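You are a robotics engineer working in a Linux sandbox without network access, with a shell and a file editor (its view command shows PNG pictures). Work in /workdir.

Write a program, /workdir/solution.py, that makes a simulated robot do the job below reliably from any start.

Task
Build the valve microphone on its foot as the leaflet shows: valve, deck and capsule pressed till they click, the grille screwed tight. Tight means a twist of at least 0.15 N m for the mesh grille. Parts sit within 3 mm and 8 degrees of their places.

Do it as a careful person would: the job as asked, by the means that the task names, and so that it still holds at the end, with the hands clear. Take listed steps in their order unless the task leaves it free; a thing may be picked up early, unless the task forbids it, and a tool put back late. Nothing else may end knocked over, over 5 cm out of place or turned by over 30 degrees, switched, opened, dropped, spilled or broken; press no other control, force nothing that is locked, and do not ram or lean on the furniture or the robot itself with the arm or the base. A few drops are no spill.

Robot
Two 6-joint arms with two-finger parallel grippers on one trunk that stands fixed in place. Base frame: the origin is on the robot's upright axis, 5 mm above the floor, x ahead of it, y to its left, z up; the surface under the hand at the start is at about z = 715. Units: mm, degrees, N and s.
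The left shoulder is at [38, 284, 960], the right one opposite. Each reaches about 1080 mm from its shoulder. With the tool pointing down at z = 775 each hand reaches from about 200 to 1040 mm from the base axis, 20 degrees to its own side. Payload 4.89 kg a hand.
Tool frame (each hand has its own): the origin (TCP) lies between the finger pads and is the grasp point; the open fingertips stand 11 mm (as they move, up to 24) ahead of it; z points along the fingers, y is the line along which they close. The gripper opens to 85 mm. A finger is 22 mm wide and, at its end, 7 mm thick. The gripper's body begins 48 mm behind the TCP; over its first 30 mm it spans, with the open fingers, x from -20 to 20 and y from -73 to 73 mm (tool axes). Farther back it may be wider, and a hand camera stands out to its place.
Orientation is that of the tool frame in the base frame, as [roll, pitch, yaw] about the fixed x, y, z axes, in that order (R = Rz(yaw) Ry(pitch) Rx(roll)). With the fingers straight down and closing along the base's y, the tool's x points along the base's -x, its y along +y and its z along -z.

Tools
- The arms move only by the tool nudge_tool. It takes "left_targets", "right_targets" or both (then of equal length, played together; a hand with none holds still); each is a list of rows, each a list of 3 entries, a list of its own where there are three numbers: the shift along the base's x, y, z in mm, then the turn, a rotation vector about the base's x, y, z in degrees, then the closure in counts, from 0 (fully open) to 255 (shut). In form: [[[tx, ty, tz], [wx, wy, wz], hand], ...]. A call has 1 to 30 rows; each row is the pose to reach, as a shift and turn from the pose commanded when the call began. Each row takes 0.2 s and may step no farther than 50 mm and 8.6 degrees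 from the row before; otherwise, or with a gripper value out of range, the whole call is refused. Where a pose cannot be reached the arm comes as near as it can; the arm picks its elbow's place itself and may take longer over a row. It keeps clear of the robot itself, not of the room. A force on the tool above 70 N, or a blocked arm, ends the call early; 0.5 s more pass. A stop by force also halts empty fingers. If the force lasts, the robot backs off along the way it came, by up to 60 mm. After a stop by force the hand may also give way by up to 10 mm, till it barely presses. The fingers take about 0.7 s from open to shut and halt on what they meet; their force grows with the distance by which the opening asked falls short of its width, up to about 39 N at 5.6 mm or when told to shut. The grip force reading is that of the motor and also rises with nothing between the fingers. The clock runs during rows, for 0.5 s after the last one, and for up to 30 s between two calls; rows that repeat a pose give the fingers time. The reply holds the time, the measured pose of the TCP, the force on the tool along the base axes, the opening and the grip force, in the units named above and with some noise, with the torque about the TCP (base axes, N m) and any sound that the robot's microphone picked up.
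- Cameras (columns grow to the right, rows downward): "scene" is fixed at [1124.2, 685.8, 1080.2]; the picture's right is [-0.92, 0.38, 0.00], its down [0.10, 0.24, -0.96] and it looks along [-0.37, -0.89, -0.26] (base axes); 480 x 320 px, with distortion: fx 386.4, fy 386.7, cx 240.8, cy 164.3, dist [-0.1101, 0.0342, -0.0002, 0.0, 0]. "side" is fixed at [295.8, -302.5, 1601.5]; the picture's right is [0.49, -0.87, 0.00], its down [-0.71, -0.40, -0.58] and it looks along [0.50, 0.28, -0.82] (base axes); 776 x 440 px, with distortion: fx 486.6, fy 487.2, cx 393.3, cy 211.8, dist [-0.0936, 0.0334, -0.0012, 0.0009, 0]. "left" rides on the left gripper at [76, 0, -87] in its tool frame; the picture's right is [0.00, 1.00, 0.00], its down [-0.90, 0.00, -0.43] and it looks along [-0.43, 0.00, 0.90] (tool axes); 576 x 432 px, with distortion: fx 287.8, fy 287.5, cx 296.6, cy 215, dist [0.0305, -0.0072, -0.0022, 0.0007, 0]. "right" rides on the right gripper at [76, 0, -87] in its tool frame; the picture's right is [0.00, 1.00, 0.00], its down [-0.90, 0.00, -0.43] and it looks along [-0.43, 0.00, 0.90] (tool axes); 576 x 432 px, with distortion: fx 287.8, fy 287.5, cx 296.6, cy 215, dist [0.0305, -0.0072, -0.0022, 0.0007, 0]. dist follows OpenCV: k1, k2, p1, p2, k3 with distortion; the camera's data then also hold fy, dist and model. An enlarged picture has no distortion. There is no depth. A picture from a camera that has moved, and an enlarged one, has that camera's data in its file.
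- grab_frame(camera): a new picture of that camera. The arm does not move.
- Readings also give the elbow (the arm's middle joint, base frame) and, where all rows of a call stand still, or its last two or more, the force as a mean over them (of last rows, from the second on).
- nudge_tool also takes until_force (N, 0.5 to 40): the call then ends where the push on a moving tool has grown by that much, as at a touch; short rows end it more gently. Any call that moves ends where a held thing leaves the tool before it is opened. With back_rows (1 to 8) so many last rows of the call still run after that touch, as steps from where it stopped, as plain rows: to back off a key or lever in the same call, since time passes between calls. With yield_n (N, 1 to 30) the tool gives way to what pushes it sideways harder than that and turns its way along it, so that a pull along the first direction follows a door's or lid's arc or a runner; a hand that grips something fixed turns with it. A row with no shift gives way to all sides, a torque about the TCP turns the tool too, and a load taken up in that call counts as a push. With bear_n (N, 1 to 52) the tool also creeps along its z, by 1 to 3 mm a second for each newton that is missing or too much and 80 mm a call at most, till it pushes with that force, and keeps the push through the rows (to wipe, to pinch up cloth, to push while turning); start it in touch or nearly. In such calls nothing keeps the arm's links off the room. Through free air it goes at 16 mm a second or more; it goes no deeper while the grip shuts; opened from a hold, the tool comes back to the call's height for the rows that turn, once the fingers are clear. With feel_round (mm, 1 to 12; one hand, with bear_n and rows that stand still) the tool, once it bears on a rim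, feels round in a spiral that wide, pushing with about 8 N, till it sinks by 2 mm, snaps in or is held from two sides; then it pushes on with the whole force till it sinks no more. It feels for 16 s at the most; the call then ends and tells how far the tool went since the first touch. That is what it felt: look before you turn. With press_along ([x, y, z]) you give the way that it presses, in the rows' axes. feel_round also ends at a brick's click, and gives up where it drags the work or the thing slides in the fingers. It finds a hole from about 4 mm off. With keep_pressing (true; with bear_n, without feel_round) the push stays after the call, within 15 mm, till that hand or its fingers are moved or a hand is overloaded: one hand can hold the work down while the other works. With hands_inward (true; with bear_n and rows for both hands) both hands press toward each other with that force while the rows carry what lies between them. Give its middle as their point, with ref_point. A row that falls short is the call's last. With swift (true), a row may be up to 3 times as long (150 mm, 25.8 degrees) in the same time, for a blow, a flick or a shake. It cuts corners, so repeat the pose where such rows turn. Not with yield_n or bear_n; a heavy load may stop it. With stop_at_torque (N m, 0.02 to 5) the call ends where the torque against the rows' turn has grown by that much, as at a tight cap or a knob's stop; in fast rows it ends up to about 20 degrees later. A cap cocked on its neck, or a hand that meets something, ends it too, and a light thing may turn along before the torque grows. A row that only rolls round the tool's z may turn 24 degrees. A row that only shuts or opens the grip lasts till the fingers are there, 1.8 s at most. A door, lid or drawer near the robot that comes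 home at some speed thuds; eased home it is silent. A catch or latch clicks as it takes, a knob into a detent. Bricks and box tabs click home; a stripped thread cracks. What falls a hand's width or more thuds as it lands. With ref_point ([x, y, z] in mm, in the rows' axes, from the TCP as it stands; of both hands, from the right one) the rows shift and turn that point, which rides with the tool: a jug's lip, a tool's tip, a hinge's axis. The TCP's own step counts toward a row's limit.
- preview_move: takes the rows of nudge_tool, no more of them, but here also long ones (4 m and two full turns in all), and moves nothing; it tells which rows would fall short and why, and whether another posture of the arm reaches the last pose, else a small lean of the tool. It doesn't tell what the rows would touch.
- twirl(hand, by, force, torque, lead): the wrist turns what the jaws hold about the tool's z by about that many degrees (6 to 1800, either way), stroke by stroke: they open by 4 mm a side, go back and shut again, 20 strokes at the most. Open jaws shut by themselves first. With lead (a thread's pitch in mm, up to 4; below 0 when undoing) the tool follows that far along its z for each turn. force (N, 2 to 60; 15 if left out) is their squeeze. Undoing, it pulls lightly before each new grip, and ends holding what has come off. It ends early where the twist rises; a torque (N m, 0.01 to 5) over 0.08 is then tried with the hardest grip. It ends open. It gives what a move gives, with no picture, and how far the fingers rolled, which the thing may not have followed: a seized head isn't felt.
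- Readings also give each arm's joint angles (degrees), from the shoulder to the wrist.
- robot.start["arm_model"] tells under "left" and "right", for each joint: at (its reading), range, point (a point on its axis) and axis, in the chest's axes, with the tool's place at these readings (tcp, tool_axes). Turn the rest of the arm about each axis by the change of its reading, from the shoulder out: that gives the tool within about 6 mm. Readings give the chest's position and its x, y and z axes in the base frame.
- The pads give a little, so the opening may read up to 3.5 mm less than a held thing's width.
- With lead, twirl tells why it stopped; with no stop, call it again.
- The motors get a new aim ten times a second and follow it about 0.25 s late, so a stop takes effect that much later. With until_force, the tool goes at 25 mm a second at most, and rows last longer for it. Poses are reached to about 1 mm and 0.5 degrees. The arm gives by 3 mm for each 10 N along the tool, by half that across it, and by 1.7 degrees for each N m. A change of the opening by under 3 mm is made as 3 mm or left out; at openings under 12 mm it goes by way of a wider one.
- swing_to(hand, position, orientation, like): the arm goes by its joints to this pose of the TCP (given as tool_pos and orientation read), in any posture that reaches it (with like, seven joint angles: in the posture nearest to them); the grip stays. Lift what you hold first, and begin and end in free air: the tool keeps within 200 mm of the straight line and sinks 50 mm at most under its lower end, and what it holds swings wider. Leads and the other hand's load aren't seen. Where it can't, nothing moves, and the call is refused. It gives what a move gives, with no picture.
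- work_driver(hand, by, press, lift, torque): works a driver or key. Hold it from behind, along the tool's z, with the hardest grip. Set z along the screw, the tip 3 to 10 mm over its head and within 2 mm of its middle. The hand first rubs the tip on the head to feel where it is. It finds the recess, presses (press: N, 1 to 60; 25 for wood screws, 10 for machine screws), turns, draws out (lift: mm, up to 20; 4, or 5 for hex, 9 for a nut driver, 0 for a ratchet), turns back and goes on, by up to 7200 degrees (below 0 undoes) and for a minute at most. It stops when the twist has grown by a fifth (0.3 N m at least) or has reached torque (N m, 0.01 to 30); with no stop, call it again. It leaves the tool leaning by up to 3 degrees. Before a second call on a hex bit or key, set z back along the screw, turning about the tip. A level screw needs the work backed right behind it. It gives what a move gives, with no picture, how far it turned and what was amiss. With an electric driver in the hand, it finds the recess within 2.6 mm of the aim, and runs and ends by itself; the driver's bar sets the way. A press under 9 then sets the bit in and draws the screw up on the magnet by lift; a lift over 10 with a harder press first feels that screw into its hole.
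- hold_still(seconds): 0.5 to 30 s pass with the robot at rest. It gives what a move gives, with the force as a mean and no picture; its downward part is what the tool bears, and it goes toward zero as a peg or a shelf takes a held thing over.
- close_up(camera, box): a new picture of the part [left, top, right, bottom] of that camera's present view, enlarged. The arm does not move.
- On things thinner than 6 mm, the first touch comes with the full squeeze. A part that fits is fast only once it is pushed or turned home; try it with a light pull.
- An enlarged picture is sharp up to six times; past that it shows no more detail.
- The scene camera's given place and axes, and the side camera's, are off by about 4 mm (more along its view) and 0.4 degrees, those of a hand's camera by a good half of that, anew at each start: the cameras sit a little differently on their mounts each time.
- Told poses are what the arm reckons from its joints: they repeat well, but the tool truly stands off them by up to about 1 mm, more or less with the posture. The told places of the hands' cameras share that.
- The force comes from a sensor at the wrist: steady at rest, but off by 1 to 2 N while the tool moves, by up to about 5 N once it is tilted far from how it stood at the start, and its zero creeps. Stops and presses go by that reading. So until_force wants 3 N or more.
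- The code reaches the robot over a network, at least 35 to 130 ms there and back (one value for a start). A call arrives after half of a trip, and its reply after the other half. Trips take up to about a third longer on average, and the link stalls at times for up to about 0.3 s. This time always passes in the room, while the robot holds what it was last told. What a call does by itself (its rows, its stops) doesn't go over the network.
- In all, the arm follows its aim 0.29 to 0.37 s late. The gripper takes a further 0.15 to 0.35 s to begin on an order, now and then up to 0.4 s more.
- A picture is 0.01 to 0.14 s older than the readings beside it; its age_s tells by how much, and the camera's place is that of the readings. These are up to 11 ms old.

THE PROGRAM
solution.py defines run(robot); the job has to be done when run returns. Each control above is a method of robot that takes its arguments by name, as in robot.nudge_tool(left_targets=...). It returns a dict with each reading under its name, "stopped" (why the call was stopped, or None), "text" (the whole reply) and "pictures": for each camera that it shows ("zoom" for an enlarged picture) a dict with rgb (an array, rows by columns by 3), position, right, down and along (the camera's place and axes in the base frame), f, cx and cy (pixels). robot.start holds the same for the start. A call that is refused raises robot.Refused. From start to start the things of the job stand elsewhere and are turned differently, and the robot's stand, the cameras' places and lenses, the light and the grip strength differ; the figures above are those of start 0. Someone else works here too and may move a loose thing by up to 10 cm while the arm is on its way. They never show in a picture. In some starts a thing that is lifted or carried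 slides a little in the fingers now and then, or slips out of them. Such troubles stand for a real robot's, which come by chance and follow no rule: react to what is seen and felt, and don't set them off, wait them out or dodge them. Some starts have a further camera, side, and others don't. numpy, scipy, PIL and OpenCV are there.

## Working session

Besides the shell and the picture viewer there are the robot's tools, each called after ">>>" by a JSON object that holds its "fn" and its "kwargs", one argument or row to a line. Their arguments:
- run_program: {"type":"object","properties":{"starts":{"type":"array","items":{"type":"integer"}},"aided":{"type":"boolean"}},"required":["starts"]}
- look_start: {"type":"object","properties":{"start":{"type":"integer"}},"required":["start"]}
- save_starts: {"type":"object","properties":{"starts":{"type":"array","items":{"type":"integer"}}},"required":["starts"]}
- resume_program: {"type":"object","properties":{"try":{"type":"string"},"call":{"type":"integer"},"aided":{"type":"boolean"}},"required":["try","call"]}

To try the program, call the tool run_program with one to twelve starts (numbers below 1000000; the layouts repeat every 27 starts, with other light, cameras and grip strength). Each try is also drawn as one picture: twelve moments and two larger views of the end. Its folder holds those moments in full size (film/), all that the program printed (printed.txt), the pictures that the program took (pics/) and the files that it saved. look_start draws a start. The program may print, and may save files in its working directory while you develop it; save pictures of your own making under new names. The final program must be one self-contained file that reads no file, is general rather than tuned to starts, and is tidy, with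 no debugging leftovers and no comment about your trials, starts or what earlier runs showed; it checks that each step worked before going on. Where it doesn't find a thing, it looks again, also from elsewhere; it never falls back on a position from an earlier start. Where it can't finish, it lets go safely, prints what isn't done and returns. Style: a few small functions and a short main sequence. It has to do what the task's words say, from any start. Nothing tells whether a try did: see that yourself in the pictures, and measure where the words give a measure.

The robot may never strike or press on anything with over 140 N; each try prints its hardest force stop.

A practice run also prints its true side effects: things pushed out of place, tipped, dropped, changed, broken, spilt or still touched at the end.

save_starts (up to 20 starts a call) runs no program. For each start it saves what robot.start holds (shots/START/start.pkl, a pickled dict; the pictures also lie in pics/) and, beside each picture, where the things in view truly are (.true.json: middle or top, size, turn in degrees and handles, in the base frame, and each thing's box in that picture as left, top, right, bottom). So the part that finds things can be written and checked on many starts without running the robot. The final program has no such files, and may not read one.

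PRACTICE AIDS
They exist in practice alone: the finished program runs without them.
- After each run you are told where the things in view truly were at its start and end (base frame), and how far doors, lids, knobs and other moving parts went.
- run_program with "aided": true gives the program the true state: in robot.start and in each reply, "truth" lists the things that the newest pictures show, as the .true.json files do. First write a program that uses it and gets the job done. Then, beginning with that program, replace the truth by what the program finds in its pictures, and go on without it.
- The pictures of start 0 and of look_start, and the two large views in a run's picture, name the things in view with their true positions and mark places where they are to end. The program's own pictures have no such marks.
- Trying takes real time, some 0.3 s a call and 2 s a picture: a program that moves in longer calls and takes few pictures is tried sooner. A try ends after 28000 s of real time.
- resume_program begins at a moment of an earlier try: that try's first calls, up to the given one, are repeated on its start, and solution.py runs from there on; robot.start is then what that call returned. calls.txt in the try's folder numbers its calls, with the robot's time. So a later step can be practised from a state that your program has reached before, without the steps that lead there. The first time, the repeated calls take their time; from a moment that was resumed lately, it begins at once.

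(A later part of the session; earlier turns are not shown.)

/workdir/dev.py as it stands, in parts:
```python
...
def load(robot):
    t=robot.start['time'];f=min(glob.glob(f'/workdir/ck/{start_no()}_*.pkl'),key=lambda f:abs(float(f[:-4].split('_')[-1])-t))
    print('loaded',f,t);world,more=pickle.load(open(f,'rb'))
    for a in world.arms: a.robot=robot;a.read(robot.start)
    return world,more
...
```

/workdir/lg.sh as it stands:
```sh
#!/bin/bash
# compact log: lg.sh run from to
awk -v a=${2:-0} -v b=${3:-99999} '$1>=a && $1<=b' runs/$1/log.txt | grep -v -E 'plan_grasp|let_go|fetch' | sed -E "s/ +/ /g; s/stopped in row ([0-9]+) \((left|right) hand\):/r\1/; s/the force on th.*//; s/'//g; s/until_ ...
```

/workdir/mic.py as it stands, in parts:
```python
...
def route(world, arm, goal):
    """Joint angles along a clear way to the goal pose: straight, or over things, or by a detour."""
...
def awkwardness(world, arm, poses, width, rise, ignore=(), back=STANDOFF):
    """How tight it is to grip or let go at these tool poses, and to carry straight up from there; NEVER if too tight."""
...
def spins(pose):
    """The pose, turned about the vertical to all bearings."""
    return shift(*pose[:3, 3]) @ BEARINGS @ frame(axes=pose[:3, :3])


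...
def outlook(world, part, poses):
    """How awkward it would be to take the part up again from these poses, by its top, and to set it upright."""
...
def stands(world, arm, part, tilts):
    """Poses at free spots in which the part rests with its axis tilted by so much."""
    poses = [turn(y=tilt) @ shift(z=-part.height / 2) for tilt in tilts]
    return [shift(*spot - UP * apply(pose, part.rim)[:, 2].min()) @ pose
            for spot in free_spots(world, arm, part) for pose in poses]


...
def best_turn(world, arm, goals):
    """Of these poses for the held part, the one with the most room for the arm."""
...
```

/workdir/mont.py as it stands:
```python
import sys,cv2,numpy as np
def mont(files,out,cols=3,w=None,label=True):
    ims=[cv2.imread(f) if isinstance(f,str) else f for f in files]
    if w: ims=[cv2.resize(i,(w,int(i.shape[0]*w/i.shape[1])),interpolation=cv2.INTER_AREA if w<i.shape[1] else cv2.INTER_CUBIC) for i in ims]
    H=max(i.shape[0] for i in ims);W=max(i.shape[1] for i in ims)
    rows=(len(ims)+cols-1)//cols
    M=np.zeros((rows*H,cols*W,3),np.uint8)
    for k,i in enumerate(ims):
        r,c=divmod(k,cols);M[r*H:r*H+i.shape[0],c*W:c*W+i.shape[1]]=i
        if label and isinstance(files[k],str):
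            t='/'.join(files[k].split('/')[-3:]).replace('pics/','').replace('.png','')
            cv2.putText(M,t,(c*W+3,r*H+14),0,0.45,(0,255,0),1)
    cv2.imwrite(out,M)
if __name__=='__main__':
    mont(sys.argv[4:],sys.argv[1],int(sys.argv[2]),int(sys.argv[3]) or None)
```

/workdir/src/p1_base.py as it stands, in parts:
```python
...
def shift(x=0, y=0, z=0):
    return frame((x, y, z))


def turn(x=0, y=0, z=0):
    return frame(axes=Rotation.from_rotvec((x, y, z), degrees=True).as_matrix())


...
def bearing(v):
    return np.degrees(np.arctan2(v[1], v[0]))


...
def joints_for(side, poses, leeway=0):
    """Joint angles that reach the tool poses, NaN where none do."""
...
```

>>> {"fn": "resume_program", "kwargs": {
  "try": "051_start8",
  "call": 405
}}

```text
start 8: the program ran to its end; ended at 712 s after 14 calls; force stops 1, the hardest at 70 N; side effects: vm grille is still touched; picture: runs/058_start8/film.png
truly, at the start (base frame, mm): transformer can middle [865.0, -214.0, 725.0], turned -35.0 degrees; round circuit card middle [914.0, 26.0, 733.0], turned -69.0 degrees; trim ring middle [521.0, -26.0, 719.0], turned -4.0 degrees; body tube middle [565.0, -302.0, 736.0], turned 140.0 degrees; foam windscreen middle [669.0, -200.0, 751.0], turned -168.0 degrees; miniature valve middle [807.0, 16.0, 748.0], turned -131.0 degrees; capsule deck middle [968.0, -19.0, 735.0], turned 9.0 degrees; microphone capsule middle [866.0, 144.0, 723.0], turned 89.0 degrees; mesh grille middle [454.0, -116.0, 738.0], turned 112.0 degrees; coiled lead middle [776.0, -618.0, 1124.0], turned -41.0 degrees; yellow duster middle [663.0, -429.0, 732.0], its own corners [[602.0, -501.0, 715.0], [660.0, -411.0, 715.0], [776.0, -400.0, 715.0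], [659.0, -533.0, 715.0]], 30% lying open; microphone foot middle [735.0, -67.0, 789.0], turned -131.0 degrees
truly, at the end (base frame, mm): transformer can middle [736.0, -67.0, 784.0], turned 45.0 degrees; round circuit card middle [735.0, -68.0, 800.0], turned 49.0 degrees; trim ring middle [735.0, -68.0, 772.0], turned -12.0 degrees; body tube middle [735.0, -67.0, 816.0], turned 147.0 degrees; foam windscreen middle [670.0, -201.0, 751.0], turned -168.0 degrees; miniature valve middle [735.0, -68.0, 818.0], turned -115.0 degrees; capsule deck middle [736.0, -67.0, 855.0], turned 49.0 degrees; microphone capsule middle [736.0, -67.0, 865.0], turned 75.0 degrees; mesh grille middle [454.0, -116.0, 782.0], turned 112.0 degrees; microphone foot middle [736.0, -67.0, 789.0], turned -131.0 degrees; microphone job board middle [755.0, -84.0, 720.0], turned -131.0 degrees; yellow duster middle [663.0, -429.0, 732.0], its own corners [[602.0, -501.0, 715.0], [660.0, -411.0, 715.0], [776.0, -400.0, 715.0], [659.0, -533.0, 715.0]], 30% lying open; capsule holder middle [886.0, -52.0, 731.0], turned -131.0 degrees
EXC RuntimeError('stop')
built 7 t 711.7 real 574 gril@406
```

```bash
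cd /workdir && rm STOP; cat > t11.py <<'E'
import sys,time
from dev import *
w=pickle.load(open(glob.glob('runs/058_start8/w*.pkl')[0],'rb'))
a=w.builder;t=a.part;print(a.held,a.width,t is w.parts['grille'],a.joints)
pads_level=turn(z=90-bearing(a.held[1,:3]))
for s in stands(w,a,t,(90,-90)):
    G=spins(s)@pads_level;c=awkwardness(w,a,G@inv(a.held),a.width+2,45);o=outlook(w,t,G);k=(c+o).argmin();t0=time.time()
    print(s[:3,3],c[k],o[k])
goal=best_turn(w,a,np.vstack([spins(s) for s in stands(w,a,t,(90,-90))])@pads_level)
P=shift(z=45)@goal@inv(a.held);print(joints_for(1,P));print(len(route(w,a,P)))
E
python3 t11.py 2>&1 | tail -14
```

```text
 [ 0.23 -0.4   0.89  1.27]
 [ 0.    0.    0.    1.  ]] 44.5 True [ 33.54  51.91  65.42  80.81 112.16  26.44]
[ 451.37 -147.13  737.41] 1000.0 5.32719700033878
[ 497.84 -147.13  737.41] 1000.0 5.271160829757275
[491.37 -87.13 737.41] 1000.0 5.314736861667765
[537.84 -87.13 737.41] 1000.0 5.313296213130013
[531.37  -7.13 737.41] 1000.0 5.245384093906983
[577.84  -7.13 737.41] 1000.0 5.32621171599273
Traceback (most recent call last):
  File "/workdir/t11.py", line 9, in <module>
    goal=best_turn(w,a,np.vstack([spins(s) for s in stands(w,a,t,(90,-90))])@pads_level)
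  File "/workdir/mic.py", line 1370, in best_turn
    raise NoWay('the %s cannot be put there with this grip' % arm.part.name)
mic.NoWay: the grille cannot be put there with this grip
```

```bash
cd /workdir && W=120 ./lg.sh 058_start8 | tail -7; python3 t11.py 2>&1 | head -3; python3 - <<'E'
from dev import *
w=pickle.load(open(glob.glob('runs/058_start8/w*.pkl')[0],'rb'));print(w.builder.pose,w.builder.part.pose)
w,_=pickle.load(open('ck/8_678.0.pkl','rb'));print(w.parts['grille'].pose)
E
```

```text
 411 691.4 pick left grille grip(tilt 137 cost 26)
 414 702.2 fit#7 pick grille 1 0.54 [-0.37 -0.06 0.34] [-0. 0. 0.] sw -0.73
 414 702.2 fit#9 pick grille 3 0.53 [-0.11 -0.01 0.06] [0. 0. 0.] sw -0.39
 418 709.0 fit#10 check_hold grille 1 0.35 [0.72 -0.16 0.67] [0.01 1.51 -0.] sw -1.05
 418 709.0 fit#11 check_hold grille 1 0.56 [4.83 -0.19 -0.26] [0.03 14.5 -0.] sw -0.42
 419 711.7 set_down left
 419 711.7 Traceback (most recent call last):
[[ 0.45 -0.76 -0.46  6.28]
 [ 0.86  0.51  0.01 -0.13]
 [ 0.23 -0.4   0.89  1.27]
[[  -0.74   -0.01   -0.67  460.4 ]
 [  -0.      1.     -0.01 -115.7 ]
 [   0.67   -0.01   -0.74  802.6 ]
 [   0.      0.      0.      1.  ]] [[  -0.5     0.83   -0.25  454.87]
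 [   0.86    0.51   -0.   -115.85]
 [   0.13   -0.22   -0.97  805.85]
 [   0.      0.      0.      1.  ]]
[[  -0.65   -0.76   -0.01  453.91]
 [  -0.76    0.65   -0.   -116.11]
 [   0.01    0.01   -1.    761.29]
 [   0.      0.      0.      1.  ]]
```

```bash
cd /workdir && python3 mont.py v/a.png 3 460 runs/058_start8/dbg/{010,011}* runs/051_start8/dbg/168*
```

```text
(no output)
```

View /workdir/v/a.png

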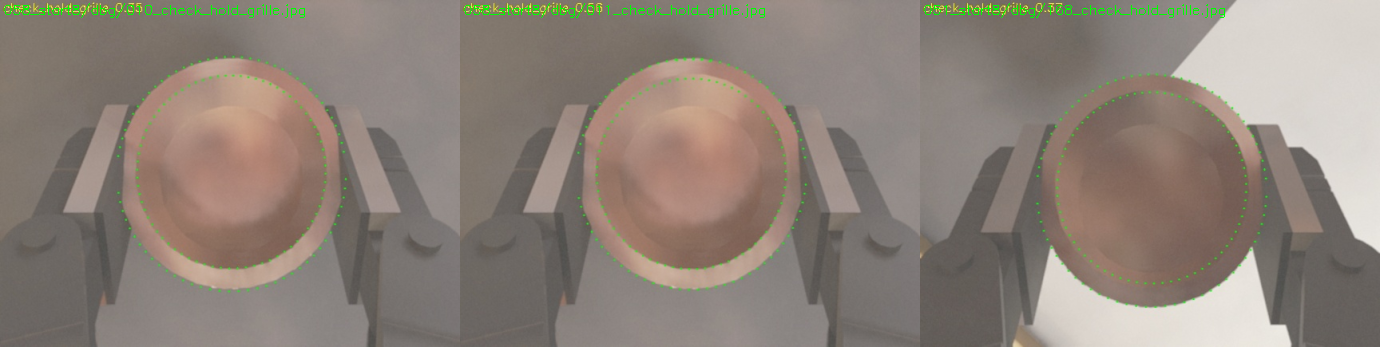

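```bash
cd /workdir && awk '/===== card/{f++} /===== valve/{exit} f' runs/051_start10/log.txt | grep -v -E "let_go|fetch|check_hold" | sed -E "s/ +/ /g; s/stopped in row ([0-9]+).*/r\1/; s/'//g; s/until_force/uf/; s/, /,/g; s/ M \[.*//" | cut -c1-105 | awk 'NR<=26 || /pick|examine|seek_foot|!!/' | head -50; W=120 ./lg.sh 051_start12 0 190 | head -20
```

```text
 155 207.0 ===== card
 155 207.0 examine right card
 161 221.4 fit#23 examine card 2 0.63 [-0.19 0.72 1.22] [-0.06 -0.31 0. ] sw -0.64
 161 221.4 fit#25 examine card 2 0.47 [-2.17 -1.15 11.08] [-5.01 -0.47 -0. ] sw 3.65
 161 221.4 fit#27 examine card 2 0.61 [0.01 0. 0.03] [ 0. -0. -0.] sw -0.59
 161 221.4 fit#29 keyed card 2 0.70 [-0.01 -0. -0.02] [ 0. -0. 0.48] sw -0.59
 161 221.4 pick right card grip(tilt 30 cost 19)
 164 230.4 fit#30 pick card 1 0.65 [-0.56 0.07 -0.57] [-0. -0. 1.06] sw -0.51
 164 230.4 fit#32 pick card 3 0.60 [-0.16 -0.15 -0.76] [-0. -0. -0.31] sw -0.61
 169 239.5 insert right
 169 239.5 lower right
 173 243.7 fit#37 check_foot foot 1 0.81 [ 0.11 0.36 -0.01] [-0. 0. -0.08] sw -0.07
 176 245.2 fit#40 check_foot foot 1 0.79 [-0.08 -0.03 0.01] [-0. 0. -0.07] sw -0.03
 178 248.0 > r {uf: 4} [725.6,-81.0,890.8] F [0.5,1.2,0.7]
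 179 249.4 > r {uf: 9} [725.6,-81.1,890.7] F [1.2,1.0,0.2]
 180 250.8 > r {uf: 9} [725.7,-81.1,890.7] F [0.8,1.3,0.7]
 181 268.2 > r {bear_n: 9,feel_round: 1.5} [724.3,-83.3,886.6] F [4.0,5.3,4.2]
 182 269.6 > r {uf: 9} [724.1,-83.1,886.1] F [3.2,3.1,0.0]
 183 285.7 > r {bear_n: 9,feel_round: 2.5} [724.7,-83.7,885.9] F [-1.3,-1.3,0.6]
 184 287.0 > r {uf: 9} [724.6,-83.7,885.9] F [-0.7,0.1,0.5]
 185 289.6 seek_foot right
 199 325.8 fit#42 seek_foot foot 3 0.72 [0.07 0.24 0.13] [ 0. 0. -0.67] sw -0.03
 199 325.8 fit#44 seek_foot foot 3 0.72 [ 0.02 0.04 -0.09] [ 0. 0. -0.05] sw -0.03
 199 325.8 lower right
 203 331.3 fit#47 check_foot foot 1 0.79 [-0.33 -0. -0.02] [-0. 0. -0.43] sw -0.13
 206 333.0 fit#50 check_foot foot 1 0.80 [0.21 0.32 0. ] [0. 0. 0.01] sw -0.11
 247 473.6 !! Trouble the card does not go into its place
 256 490.4 examine right card
 262 507.4 fit#66 examine card 2 0.79 [ 0.04 -0.22 -0.89] [-0.03 0. -0. ] sw -0.04
 262 507.4 fit#68 examine card 2 0.84 [ 4.1 -1.58 12.04] [-0.16 0.69 0. ] sw -0.35
 262 507.4 fit#70 examine card 2 0.79 [-0. -0. -0.] [ 0. -0. -0.] sw -0.05
 262 507.4 pick right card grip(tilt 0 cost 7)
 265 515.7 fit#73 pick card 1 0.88 [-0.29 -0.49 0.17] [-0. 0. 0.14] sw 0.00
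 265 515.7 fit#75 pick card 3 0.69 [-0.1 -0.15 0.3 ] [-0. -0. -0.42] sw -0.20
 6 2.6 map_bench
 64 64.1 find_foot
 75 100.0 fit#2 find_foot foot 4 0.11 [-8.9 -5.07 6.44] [-0. -0. -2.58] sw -0.00
 85 124.3 fit#4 find_foot foot 4 0.10 [-9.13 -4.98 5.93] [-0. 0. -2.01] sw -0.00
 95 148.9 fit#6 find_foot foot 4 0.10 [-10.53 -4.29 6.77] [-0. 0. -1.75] sw -0.00
 105 175.5 fit#8 find_foot foot 4 0.23 [3.11 10.51 -13.71] [-0.01 0. 3.07] sw -0.00
 115 203.5 fit#10 find_foot foot 4 0.21 [4.06 10.74 -11.06] [-0. 0. 0.06] sw -0.00
 125 231.2 fit#12 find_foot foot 4 0.21 [3.74 10.59 -10.36] [-0. -0. -0.79] sw -0.00
 135 258.8 fit#14 find_foot foot 4 0.21 [2.39 11.98 -11.32] [-0. 0. -2.07] sw 0.00
 145 286.3 fit#16 find_foot foot 4 0.22 [2.37 12.65 -11.41] [0. -0. -3.1] sw -0.00
 145 286.3 !! Trouble the foot was not found
 145 286.3 empty_hands
 153 291.4 map_bench
```

```bash
cd /workdir && python3 mont.py v/a.png 4 380 runs/051_start10/dbg/{028,029,030,038}* runs/051_start12/dbg/{001,002,007,008}*; grep check_hold runs/051_start10/log.txt | sed -n '7,12p' | sed -E "s/ +/ /g"; grep -A4 "153 .*map_bench" runs/051_start12/log.txt | sed -E "s/ +/ /g" | cut -c1-100
```

```text
 168 236.7 fit#33 check_hold card 1 0.52 [ 0.02 0.1 -0.06] [ 0.03 -0.72 6.64] sw -0.65
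 168 236.7 fit#34 check_hold card 1 0.53 [-0.07 0.11 -0.02] [ 0.03 -0.7 9.42] sw -0.60
 172 243.7 fit#35 check_hold card 1 0.76 [-0.71 0.02 0.12] [ 0.15 -0.48 -2.93] sw -0.62
 172 243.7 fit#36 check_hold card 1 0.77 [-0.74 0.03 0.14] [ 0.34 -0.48 -3.52] sw -0.64
 175 245.2 fit#38 check_hold card 1 0.74 [ 0.02 -0. -0.02] [ 0.11 -0.03 -0.62] sw -0.62
 175 245.2 fit#39 check_hold card 1 0.76 [-0.01 -0. -0. ] [ 0.24 -0. -6.62] sw -0.62
 153 291.4 map_bench
 211 357.3 find_foot
 221 398.1 fit#18 find_foot foot 4 0.76 [-0.11 0.58 0.39] [0.01 0. 0.98] sw 0.00
 221 398.1 find_parts
 271 434.9 = 1.00
```

View /workdir/v/a.png

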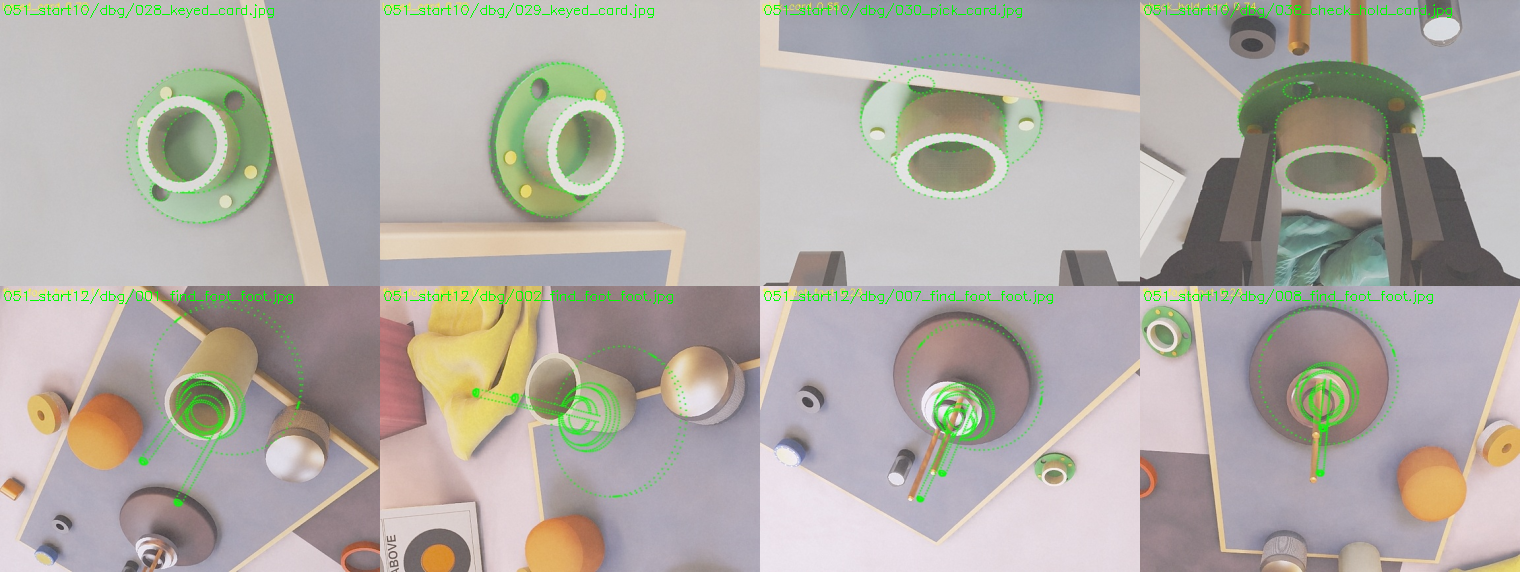

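```bash
cd /workdir && wc -l src/*.py && cat src/p9_job.py
```

```text
  252 src/p1_base.py
  146 src/p2_shapes.py
  177 src/p3_fit.py
  104 src/p4_stereo.py
  165 src/p5_plan.py
  130 src/p6_find.py
  136 src/p7_survey.py
  147 src/p8_grasp.py
  407 src/p9_job.py
 1664 total


# ---------------------------------------------------------------- handling the parts

def examine(world, arm, part):
    """Measure a loose part from close by; gives it as it is, and the views."""
    others = world.others(part)
    arm.open_to(85)
    views = (views_of(world, arm, part.middle, part.reach + 16, (200, 260), 2, 20)
             or views_of(world, arm, part.middle, part.reach + 16, (330, 400), 2, 12))
    fits = []
    for start in both_ways(part):
        swivels = [shift(*start.middle) @ turn(z=angle) @ shift(*-start.middle) for angle in (0, -5, 5)]
        fit = best([slide(placed(start, swivel @ start.pose), views, grid(18, 1.2), others) for swivel in swivels], 1)[0]
        fit.swell = 0
        locate(fit, views, [4, 4, 3, 3, 3, 0.01, 1], fit.pose[:3, :3], others, 85, slack=5, reaches=(1.3, 0.8, 0.5, 0.3))
        fits += both_ways(fit)
    part = max((slide(fit, views, hiders=others) for fit in fits), key=lambda fit: fit.evidence)
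    if abs(part.pose[2, 2]) > 0.999:
        upright = turn(*np.degrees(np.cross(part.pose[:3, 2], UP)) * np.sign(part.pose[2, 2]))
        part.pose = shift(*part.middle) @ upright @ shift(*-part.middle) @ part.pose
    spread = [1, 1, 1, sway(part), sway(part), 0.01, 0.5]
    if locate(part, views, spread, part.pose[:3, :3], others, 85) < 0.38 or abs(part.swell) > 3:
        raise Lost('the %s is not where it was' % part.name)
    if part.name == 'card':
        part = keyed(part, views, others)
    else:
        part.pose, part.spin_known = part.pose @ turn(z=bearing(part.pose[2, :3])), False
    world.parts[part.name] = part
    return part, views


def both_ways(part):
    return [part, placed(part, part.pose @ end_for_end(part))]


def sway(part):
    """By how many degrees a loose part's axis may be off: not at all if it stands squarely."""
    return 0.01 if abs(part.pose[2, 2]) > 0.9999 else 0.5


def keyed(part, views, hiders=()):
    """The part, turned so that its two holes lie as the views show them."""
    part = spun(part, views, hiders, 2)
    locate(part, views, [0.5, 0.5, 0.5, sway(part), sway(part), 4, 0.01], part.pose[:3, :3], hiders)
    part.spin_known = True
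    return part


def pick(world, arm, part, grip, views):
    """Take the part with this grip, after a last look, and lift it."""
    arm.opening = min(grip.width + OPENING, 85)
    arm.open_to(arm.opening)
    travel(world, arm, part.pose @ grip.pose @ shift(z=-STANDOFF))
    last, others = arm.look(part.middle, part.reach + 10), world.others(part)
    spread = [1, 1, 1, sway(part), sway(part), 2 if part.name == 'card' else 0.01, 0.7]
    if locate(copy.copy(part), [last], spread, part.pose[:3, :3], others, arm.width, slack=2) < 0.33:
        raise Lost('the %s has been moved' % part.name)
    locate(part, views + [last], spread, part.pose[:3, :3], others, arm.width)
    arm.go(part.pose @ grip.pose @ shift(z=-25), until_force=8)
    arm.go(part.pose @ grip.pose, mm=2.5, until_force=6)
    held = inv(arm.pose) @ part.pose
    held[1, 3] -= apply(held, grip.pose[None, :3, 3] * UP)[0, 1]
    arm.open_to(grip.width - 8 if part.name == 'foam' else 0)
    if abs(arm.width + 2 - grip.width) > 4.5:
        raise Lost('the fingers missed the %s' % part.name)
    part.pose = arm.pose @ held
    check_hold(arm, part, swell=0.5)
    lift(world, arm)
    arm.clicks_owed = int(part.name in CLICKING)


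def lift(world, arm):
    """Raise the held part till it is free; let go if it holds fast."""
    name = arm.part.name
    if arm.move(shift(z=headroom(world, arm.part, arm.part.pose)) @ arm.pose, mm=5, until_force=6)['stopped']:
        let_go(arm)
        arm.clicks_owed = 0
        raise Lost('the %s does not come free' % name)


def check_hold(arm, part, swell=0.1):
    """See how the part now sits between the fingers; the foam is too far out of shape for that."""
    if part.name != 'foam':
        views = [arm.look(part.middle, part.reach + 9)]
        across, axis = arm.pose[:3, 1], part.pose[:3, 2]
        axes = Rotation.from_matrix(np.c_[np.cross(across, axis), across, axis]).as_matrix()
        spin = 3 if part.name == 'card' else 0.01
        firm, slid = copy.copy(part), copy.copy(part)
        firm.support = locate(firm, views, [0.6, 0.5, 0.6, 0.1, 1, spin, swell], axes, width=arm.width, slack=1.5)
        slid.support = locate(slid, views, [2, 0.5, 5, 0.3, 6, spin, swell], axes, width=arm.width, slack=9,
                              reaches=(2, 1.3, 0.8, 0.5, 0.3, 0.2))
        fit = slid if slid.support > firm.support + 0.06 else firm
        if fit.support < 0.28:
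            raise Lost('the %s does not sit in the fingers as it should' % part.name)
        part.pose, part.swell = fit.pose, fit.swell
    arm.part, arm.held = part, inv(arm.pose) @ part.pose


def let_go(arm):
    """Open the fingers a little and draw them back."""
    arm.part = None
    arm.open_to(arm.opening)
    arm.go(arm.pose @ shift(z=-STANDOFF), mm=15)


def best_turn(world, arm, goals):
    """Of these poses for the held part, the one with the most room for the arm."""
    rise = headroom(world, arm.part, goals[0])
    poses = np.array(goals) @ inv(arm.held)
    costs = awkwardness(world, arm, poses, arm.width + 2, rise) + outlook(world, arm.part, np.array(goals))
    if costs.min() >= NEVER:
        raise NoWay('the %s cannot be put there with this grip' % arm.part.name)
    return goals[np.argmin(costs + 0.2 * norm(poses[:, :3, 0] - arm.pose[:3, 0], axis=1))]


def set_down(world, arm):
    """Put the held part on a free spot: upright if the grip allows, else on its side."""
    part, pads_level = arm.part, turn(z=90 - bearing(arm.held[1, :3]))
    for tilts in (*rests(part), (180,)):
        with contextlib.suppress(NoWay):
            goal = best_turn(world, arm, np.vstack([spins(stand) for stand in stands(world, arm, part, tilts)]) @ pads_level)
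            travel(world, arm, shift(z=45) @ goal @ inv(arm.held))
            with contextlib.suppress(Lost):
                check_hold(arm, part)
            arm.go(shift(z=6) @ goal @ inv(arm.held), mm=10)
            arm.move(shift(z=-8) @ goal @ inv(arm.held), mm=1.5, until_force=3)
            return let_go(arm)
    raise NoWay('there is no place to put the %s down' % part.name)


def show_underside(world, arm):
    """Let the other hand's camera find the holes under the held deck."""
    viewer, deck = world.partner(arm), arm.part
    poses = [frame((x, 30 * arm.side + y, world.table + z)) @ turn(z=-yaw * arm.side) @ turn(y=-tilt) @ DOWN
             for z in (230, 280) for y in (0, 100) for x in (560, 480) for yaw, tilt in ((90, 60), (70, 70))]
    poses = [pose for pose in poses if world.clearance(arm, joints_for(arm.side, pose[None]))[0] > 30]
    for _ in visit(world, arm, poses):
        spots = viewpoints(world, viewer, deck.middle, (260, 310), 999, (50, 60, 70, 80), (0,), 25)
        spots.sort(key=lambda pose: unit((pose @ viewer.eye)[:3, 3] - deck.middle) @ deck.pose[:3, 2])
        for _ in visit(world, viewer, spots[:6:2]):
            views, fit = [viewer.look(deck.middle, deck.reach + 14)], copy.copy(deck)
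            if locate(fit, views, [4, 4, 4, 1, 1, 0.01, 0.5], fit.pose[:3, :3], slack=9) > 0.35:
                spin = turn(z=difference(deck.pose, keyed(fit, views).pose)[1] @ deck.pose[:3, 2])
                arm.held, deck.spin_known = arm.held @ spin, True
                return park(world, viewer, world.foot.middle)
        park(world, viewer, world.foot.middle)
    raise Trouble('the holes under the deck were not seen')


def plan_fetch(world, arms, part, reluctance):
    """The arm and the grip to take the part with, and whether it can be built in with that grip."""
    options = [(0, world.builder, None)] + [
        (reluctance * (k + 1) + 10 * (arm is not world.builder), arm, tilts)
        for k, tilts in enumerate(rests(part)) for arm in arms if k == 0 or part.pose[2, 2] < 0.5]
    cost, chosen = np.inf, (None, None, False)
    for extra, arm, tilts in options:
        if arm in arms and extra < cost:
            grip = plan_grasp(world, arm, part, stands(world, arm, part, tilts) if tilts else seats(world, part))
            if grip and grip.cost + extra < cost:
                cost, chosen = grip.cost + extra, (arm, grip, not tilts)
    return chosen


def fetch(world, name):
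    """End with the part in the building hand, held so that it can be built in; turn or pass it over if need be."""
    for reluctance in (25, 30, 60, 120, 240):
        armless = copy.copy(world)
        armless.arms = []
        arm, _, _ = plan_fetch(armless, [world.builder, world.partner(world.builder)], world.parts[name], reluctance)
        if not arm:
            break
        park(world, world.partner(arm), world.parts[name].middle)
        part, views = examine(world, arm, world.parts[name])
        _, grip, final = plan_fetch(world, [arm], part, reluctance)
        if grip:
            pick(world, arm, part, grip, views)
            if final:
                return
            set_down(world, arm)
    raise Lost('the %s cannot be gripped where it seems to be' % name)


# ---------------------------------------------------------------- building

# How far above its seat a part may stand before it is pressed or screwed home.
PROUD = collections.defaultdict(float, valve=7.3, deck=2.5, capsule=2.5, grille=6.5, foam=35)
CLICK_FORCES, GENTLE_FORCES = (12, 20, 28, 36, 44) + (52,) * 10, (7,)
TOLERANCE, TIGHT = 2.5, 0.15


def check_foot(world, arm):
    """Measure the foot from where the hand stands; tells whether it is still in its place."""
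    foot = copy.copy(world.foot)
    foot.pose = shift(z=world.level(foot.middle[None])[0] - foot.pose[2, 3]) @ foot.pose
    views = [arm.look(foot.pose[:3, 3] + UP * 0.45 * foot.height, 0.9 * foot.reach)]
    there = locate(foot, views, [2, 2, 0.15, 0.01, 0.01, 2, 0.3], hiders=[arm.part], width=arm.width, slack=6,
                   reaches=(1.3, 0.8, 0.5, 0.3, 0.2)) > 0.45
    if there:
        world.parts['foot'] = foot
    return there


def lower(world, arm, spin, wary):
    """Bring the held part over its seat and down, if wary only with the foot in sight; tells whether it got there."""
    name, proud = arm.part.name, max(PROUD[arm.part.name], TOLERANCE)
    height, guided = np.array(SEATS[name]) * world.size
    goals = [pose for seat in seats(world, arm.part) for pose in spins(seat)[::HALF_TURN if name in KEYED else 1]]
    seat = turn(z=spin) @ inv(world.foot.pose) @ best_turn(world, arm, goals)

    def tool(above):
        return world.foot.pose @ shift(z=above) @ seat @ inv(arm.held)
    travel(world, arm, tool(world.foot.height - height + 20))
    for above in sorted({world.foot.height + 12, guided + 6}, reverse=True):
        arm.ease(tool(above - height), until_force=5)
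        check_hold(arm, arm.part)
        if not check_foot(world, arm) and wary:
            return False
    arm.go(tool(guided - height + 3))
    arm.move(tool(proud - 7.5 if name == 'foam' else -6), mm=2.5, until_force=4)
    for feel in (0, 0, 1.5, 2.5):
        if arm.pose[2, 3] > tool(proud)[2, 3]:
            if feel:
                arm.bear([arm.pose] * 3, 9, feel_round=feel)
            arm.move(shift(z=tool(-12)[2, 3] - arm.pose[2, 3]) @ arm.pose, mm=2.5, until_force=17 if name == 'valve' else 9)
    *aside, above = (arm.pose - tool(0))[:3, 3]
    return -4.5 < above < proud and norm(aside) < 4


def insert(world, arm):
    """Put the held part on the foot and let go of it."""
    part = arm.part
    for attempt, spin in enumerate((0, 0, 4, -4)):
        if lower(world, arm, spin, wary=not attempt):
            break
        lift(world, arm)
        if not attempt:
            seek_foot(world, arm)
    else:
        raise Trouble('the %s does not go into its place' % part.name)
    let_go(arm)
    if not check_seat(world, arm, part, PROUD[part.name] + TOLERANCE):
        raise Trouble('the %s sits askew' % part.name)


def above_seat(world, part):
    """How far above its seat the part stands; NEVER unless it is upright on the foot's axis."""
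    offsets = [inv(seat @ shift(z=part.height / 2)) @ part.pose @ shift(z=part.height / 2) for seat in seats(world, part)]
    return min(abs(o[2, 3]) if norm(o[:2, 3]) < 3 and o[2, 2] > 0.99 else NEVER for o in offsets)


def check_seat(world, arm, part, allowed):
    """Tell whether a part on the foot stands at most so far above its seat; if it seems not to, look from more sides."""
    views, heights = [arm.look(part.middle, part.reach + 20)], np.outer(np.arange(-PROUD[part.name] - 4, 8, 0.7), UP)
    for doubt in (1, 0):
        if not doubt:
            views += views_of(world, arm, part.middle, part.reach + 20, (220, 280), 2, 20)
        fit = slide(part, views, heights, [world.foot])
        support = locate(fit, views, [0.5, 0.5, 3, 0.5, 0.5, 0.01, 0.2], hiders=[world.foot], width=arm.width, slack=2)
        if support > 0.3 + 0.1 * doubt and above_seat(world, fit) < allowed - doubt:
            break
    if support <= 0.3:
        raise Lost('the %s is not on the foot' % part.name)
    part.pose = fit.pose
    return above_seat(world, part) < allowed


def press(world, arm, part, forces):
    """Push straight on the part's top with the shut fingers, harder and then rocking, till it clicks."""
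    top = SEATS[part.name][0] * part.size + part.height
    options = [(3 * cost + extra, pose) for *tilt, cost in TILTS[:9]
               for poses in [spins(world.foot.pose) @ pads_at(top + 1, 0, *tilt)]
               for pose, extra in zip(poses, awkwardness(world, arm, poses, 0, 40, [part.name], back=0)
                                      + 0.2 * norm(poses[:, :3, 0] - arm.pose[:3, 0], axis=1))]
    cost, goal = min(options, key=lambda option: option[0])
    if cost >= NEVER:
        raise NoWay('there is no room to press the %s' % part.name)
    arm.open_to(0)
    travel(world, arm, shift(z=PROUD[part.name] + 20) @ goal)
    arm.move(shift(z=-8) @ goal, mm=2.5, until_force=4)
    for k, force in enumerate(forces):
        rock = 0.25 * max(k - 6, 0) * turn(z=90 * k)[:3, 0]
        arm.bear([shift(*rock + UP * (arm.pose - goal)[2, 3]) @ goal] * 10, force)
        if arm.clicks_owed <= 0:
            break
    for _ in range(2):
        arm.go(shift(z=35) @ goal, mm=10)
    arm.open_to(60)


def plan_stroke(world, arm, grille):
    """The grip's width, and the tool poses of as long a clockwise stroke on the grille as the arm can make."""
    axis = frame(grille.pose[:3, 3], world.foot.pose[:3, :3])
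    for grip in grips(grille):
        poses = axis @ np.array([turn(z=-angle) for angle in range(0, 600, 8)]) @ grip.pose
        free = awkwardness(world, arm, poses, grip.width, 5, [grille.name]) < 15
        runs = [[pose for pose, _ in run] for usable, run in itertools.groupby(zip(poses, free), lambda pair: pair[1])
                if usable]
        if runs and len(max(runs, key=len)) > 7:
            return grip.width, max(runs, key=len)[:30]
    raise NoWay('there is no room to turn the grille')


def tighten(arm, stroke, zero):
    """Turn on in small steps till the twist at rest is well above what is asked; tells whether it got there."""
    twists = [0, 0]
    for pose in (pose for pair in zip(stroke, stroke[1:8]) for pose in between(*pair, degrees=1.2)):
        unhindered(arm.bear([pose] * 3, 16))
        twists.append(arm.torque[2] - zero)
        if min(twists[-3:]) > 1.5 * TIGHT or twists[-1] > 2.5 * TIGHT:
            return True
    return False


def screw(world, arm, grille):
    """Run the grille down and tighten it, always bearing down: else the deck lifts, or the foot turns along."""
    width, stroke = plan_stroke(world, arm, grille)
    arm.opening, snug = width + OPENING, False
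    arm.open_to(arm.opening)
    travel(world, arm, stroke[0] @ shift(z=-STANDOFF))
    for _ in range(400 // len(stroke)):
        arm.go(stroke[0], mm=5, until_force=6)
        zero = arm.torque[2]
        arm.open_to(0)
        if abs(arm.width + 2 - width) > 4.5:
            raise Lost('the fingers missed the grille')
        poses = shift(z=(arm.pose - stroke[0])[2, 3] - 1) @ stroke
        if snug and tighten(arm, poses, zero):
            return let_go(arm)
        snug = not snug and arm.bear(poses[1:], 12, stop_at_torque=0.08)['stopped']
        reached = np.argmin([norm(difference(arm.pose, pose)[1]) for pose in stroke])
        arm.open_to(arm.opening)
        unhindered(arm.follow(shift(z=7) @ stroke[reached::-1]))
    raise Trouble('the grille does not get tight')


def build_in(world, name):
    """Do one step of the leaflet."""
    arm = world.builder
    if name not in world.parts:
        raise Lost('the %s has not been found' % name)
    if above_seat(world, world.parts[name]) >= PROUD[name] + TOLERANCE:
        fetch(world, name)
        if name == 'deck':
            show_underside(world, arm)
        park(world, world.partner(arm), world.foot.middle)
        insert(world, arm)
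    part = world.parts[name]
    if name == 'grille':
        screw(world, arm, part)
    elif arm.clicks_owed > 0 or above_seat(world, part) >= TOLERANCE:
        press(world, arm, part, CLICK_FORCES if name in CLICKING else GENTLE_FORCES)
    if not check_seat(world, arm, part, TOLERANCE) or arm.clicks_owed > 0:
        raise Trouble('the %s did not go home' % name)
    world.parts['foot'] = Part('foot', world.size, world.foot.pose, (*world.foot.built, world.parts.pop(name).name))


# ---------------------------------------------------------------- the job

def empty_hands(world):
    """Put down what a hand still holds, and open it."""
    for arm in world.arms:
        if arm.part:
            lift(world, arm)
            set_down(world, arm)
        elif arm.closure:
            let_go(arm)
        arm.open_to(85)


def insist(world, task, *names):
    """Do a task; after a mishap, free the hands, seek what was lost and begin again."""
    mishap = None
    for attempt in range(9):
        try:
            if mishap:
                empty_hands(world)
            if names and (isinstance(mishap, Lost) or attempt % 3 == 2):
                near = [world.parts[name].middle for name in names if name in world.parts]
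                if attempt % 3 == 2:
                    seek_foot(world, world.builder)
                if not find_parts(world, names, *near):
                    raise Lost('the %s is nowhere to be seen' % names)
            return task(world, *names)
        except Trouble as trouble:
            print('Mishap:', trouble)
            mishap = trouble
            world.mishaps += [arm.pose for arm in world.arms]
    raise mishap


def withdraw(world):
    empty_hands(world)
    for arm in world.arms if world.parts else ():
        park(world, arm, world.foot.middle)


def run(robot):
    world = World([Arm(robot, name) for name in SIDES])
    try:
        insist(world, survey)
        for name in SEATS:
            insist(world, build_in, name)
    except Trouble as trouble:
        print('Stopped, because %s. Not built in: %s.' % (trouble, ', '.join(world.to_do)))
    with contextlib.suppress(Trouble):
        insist(world, withdraw)
```

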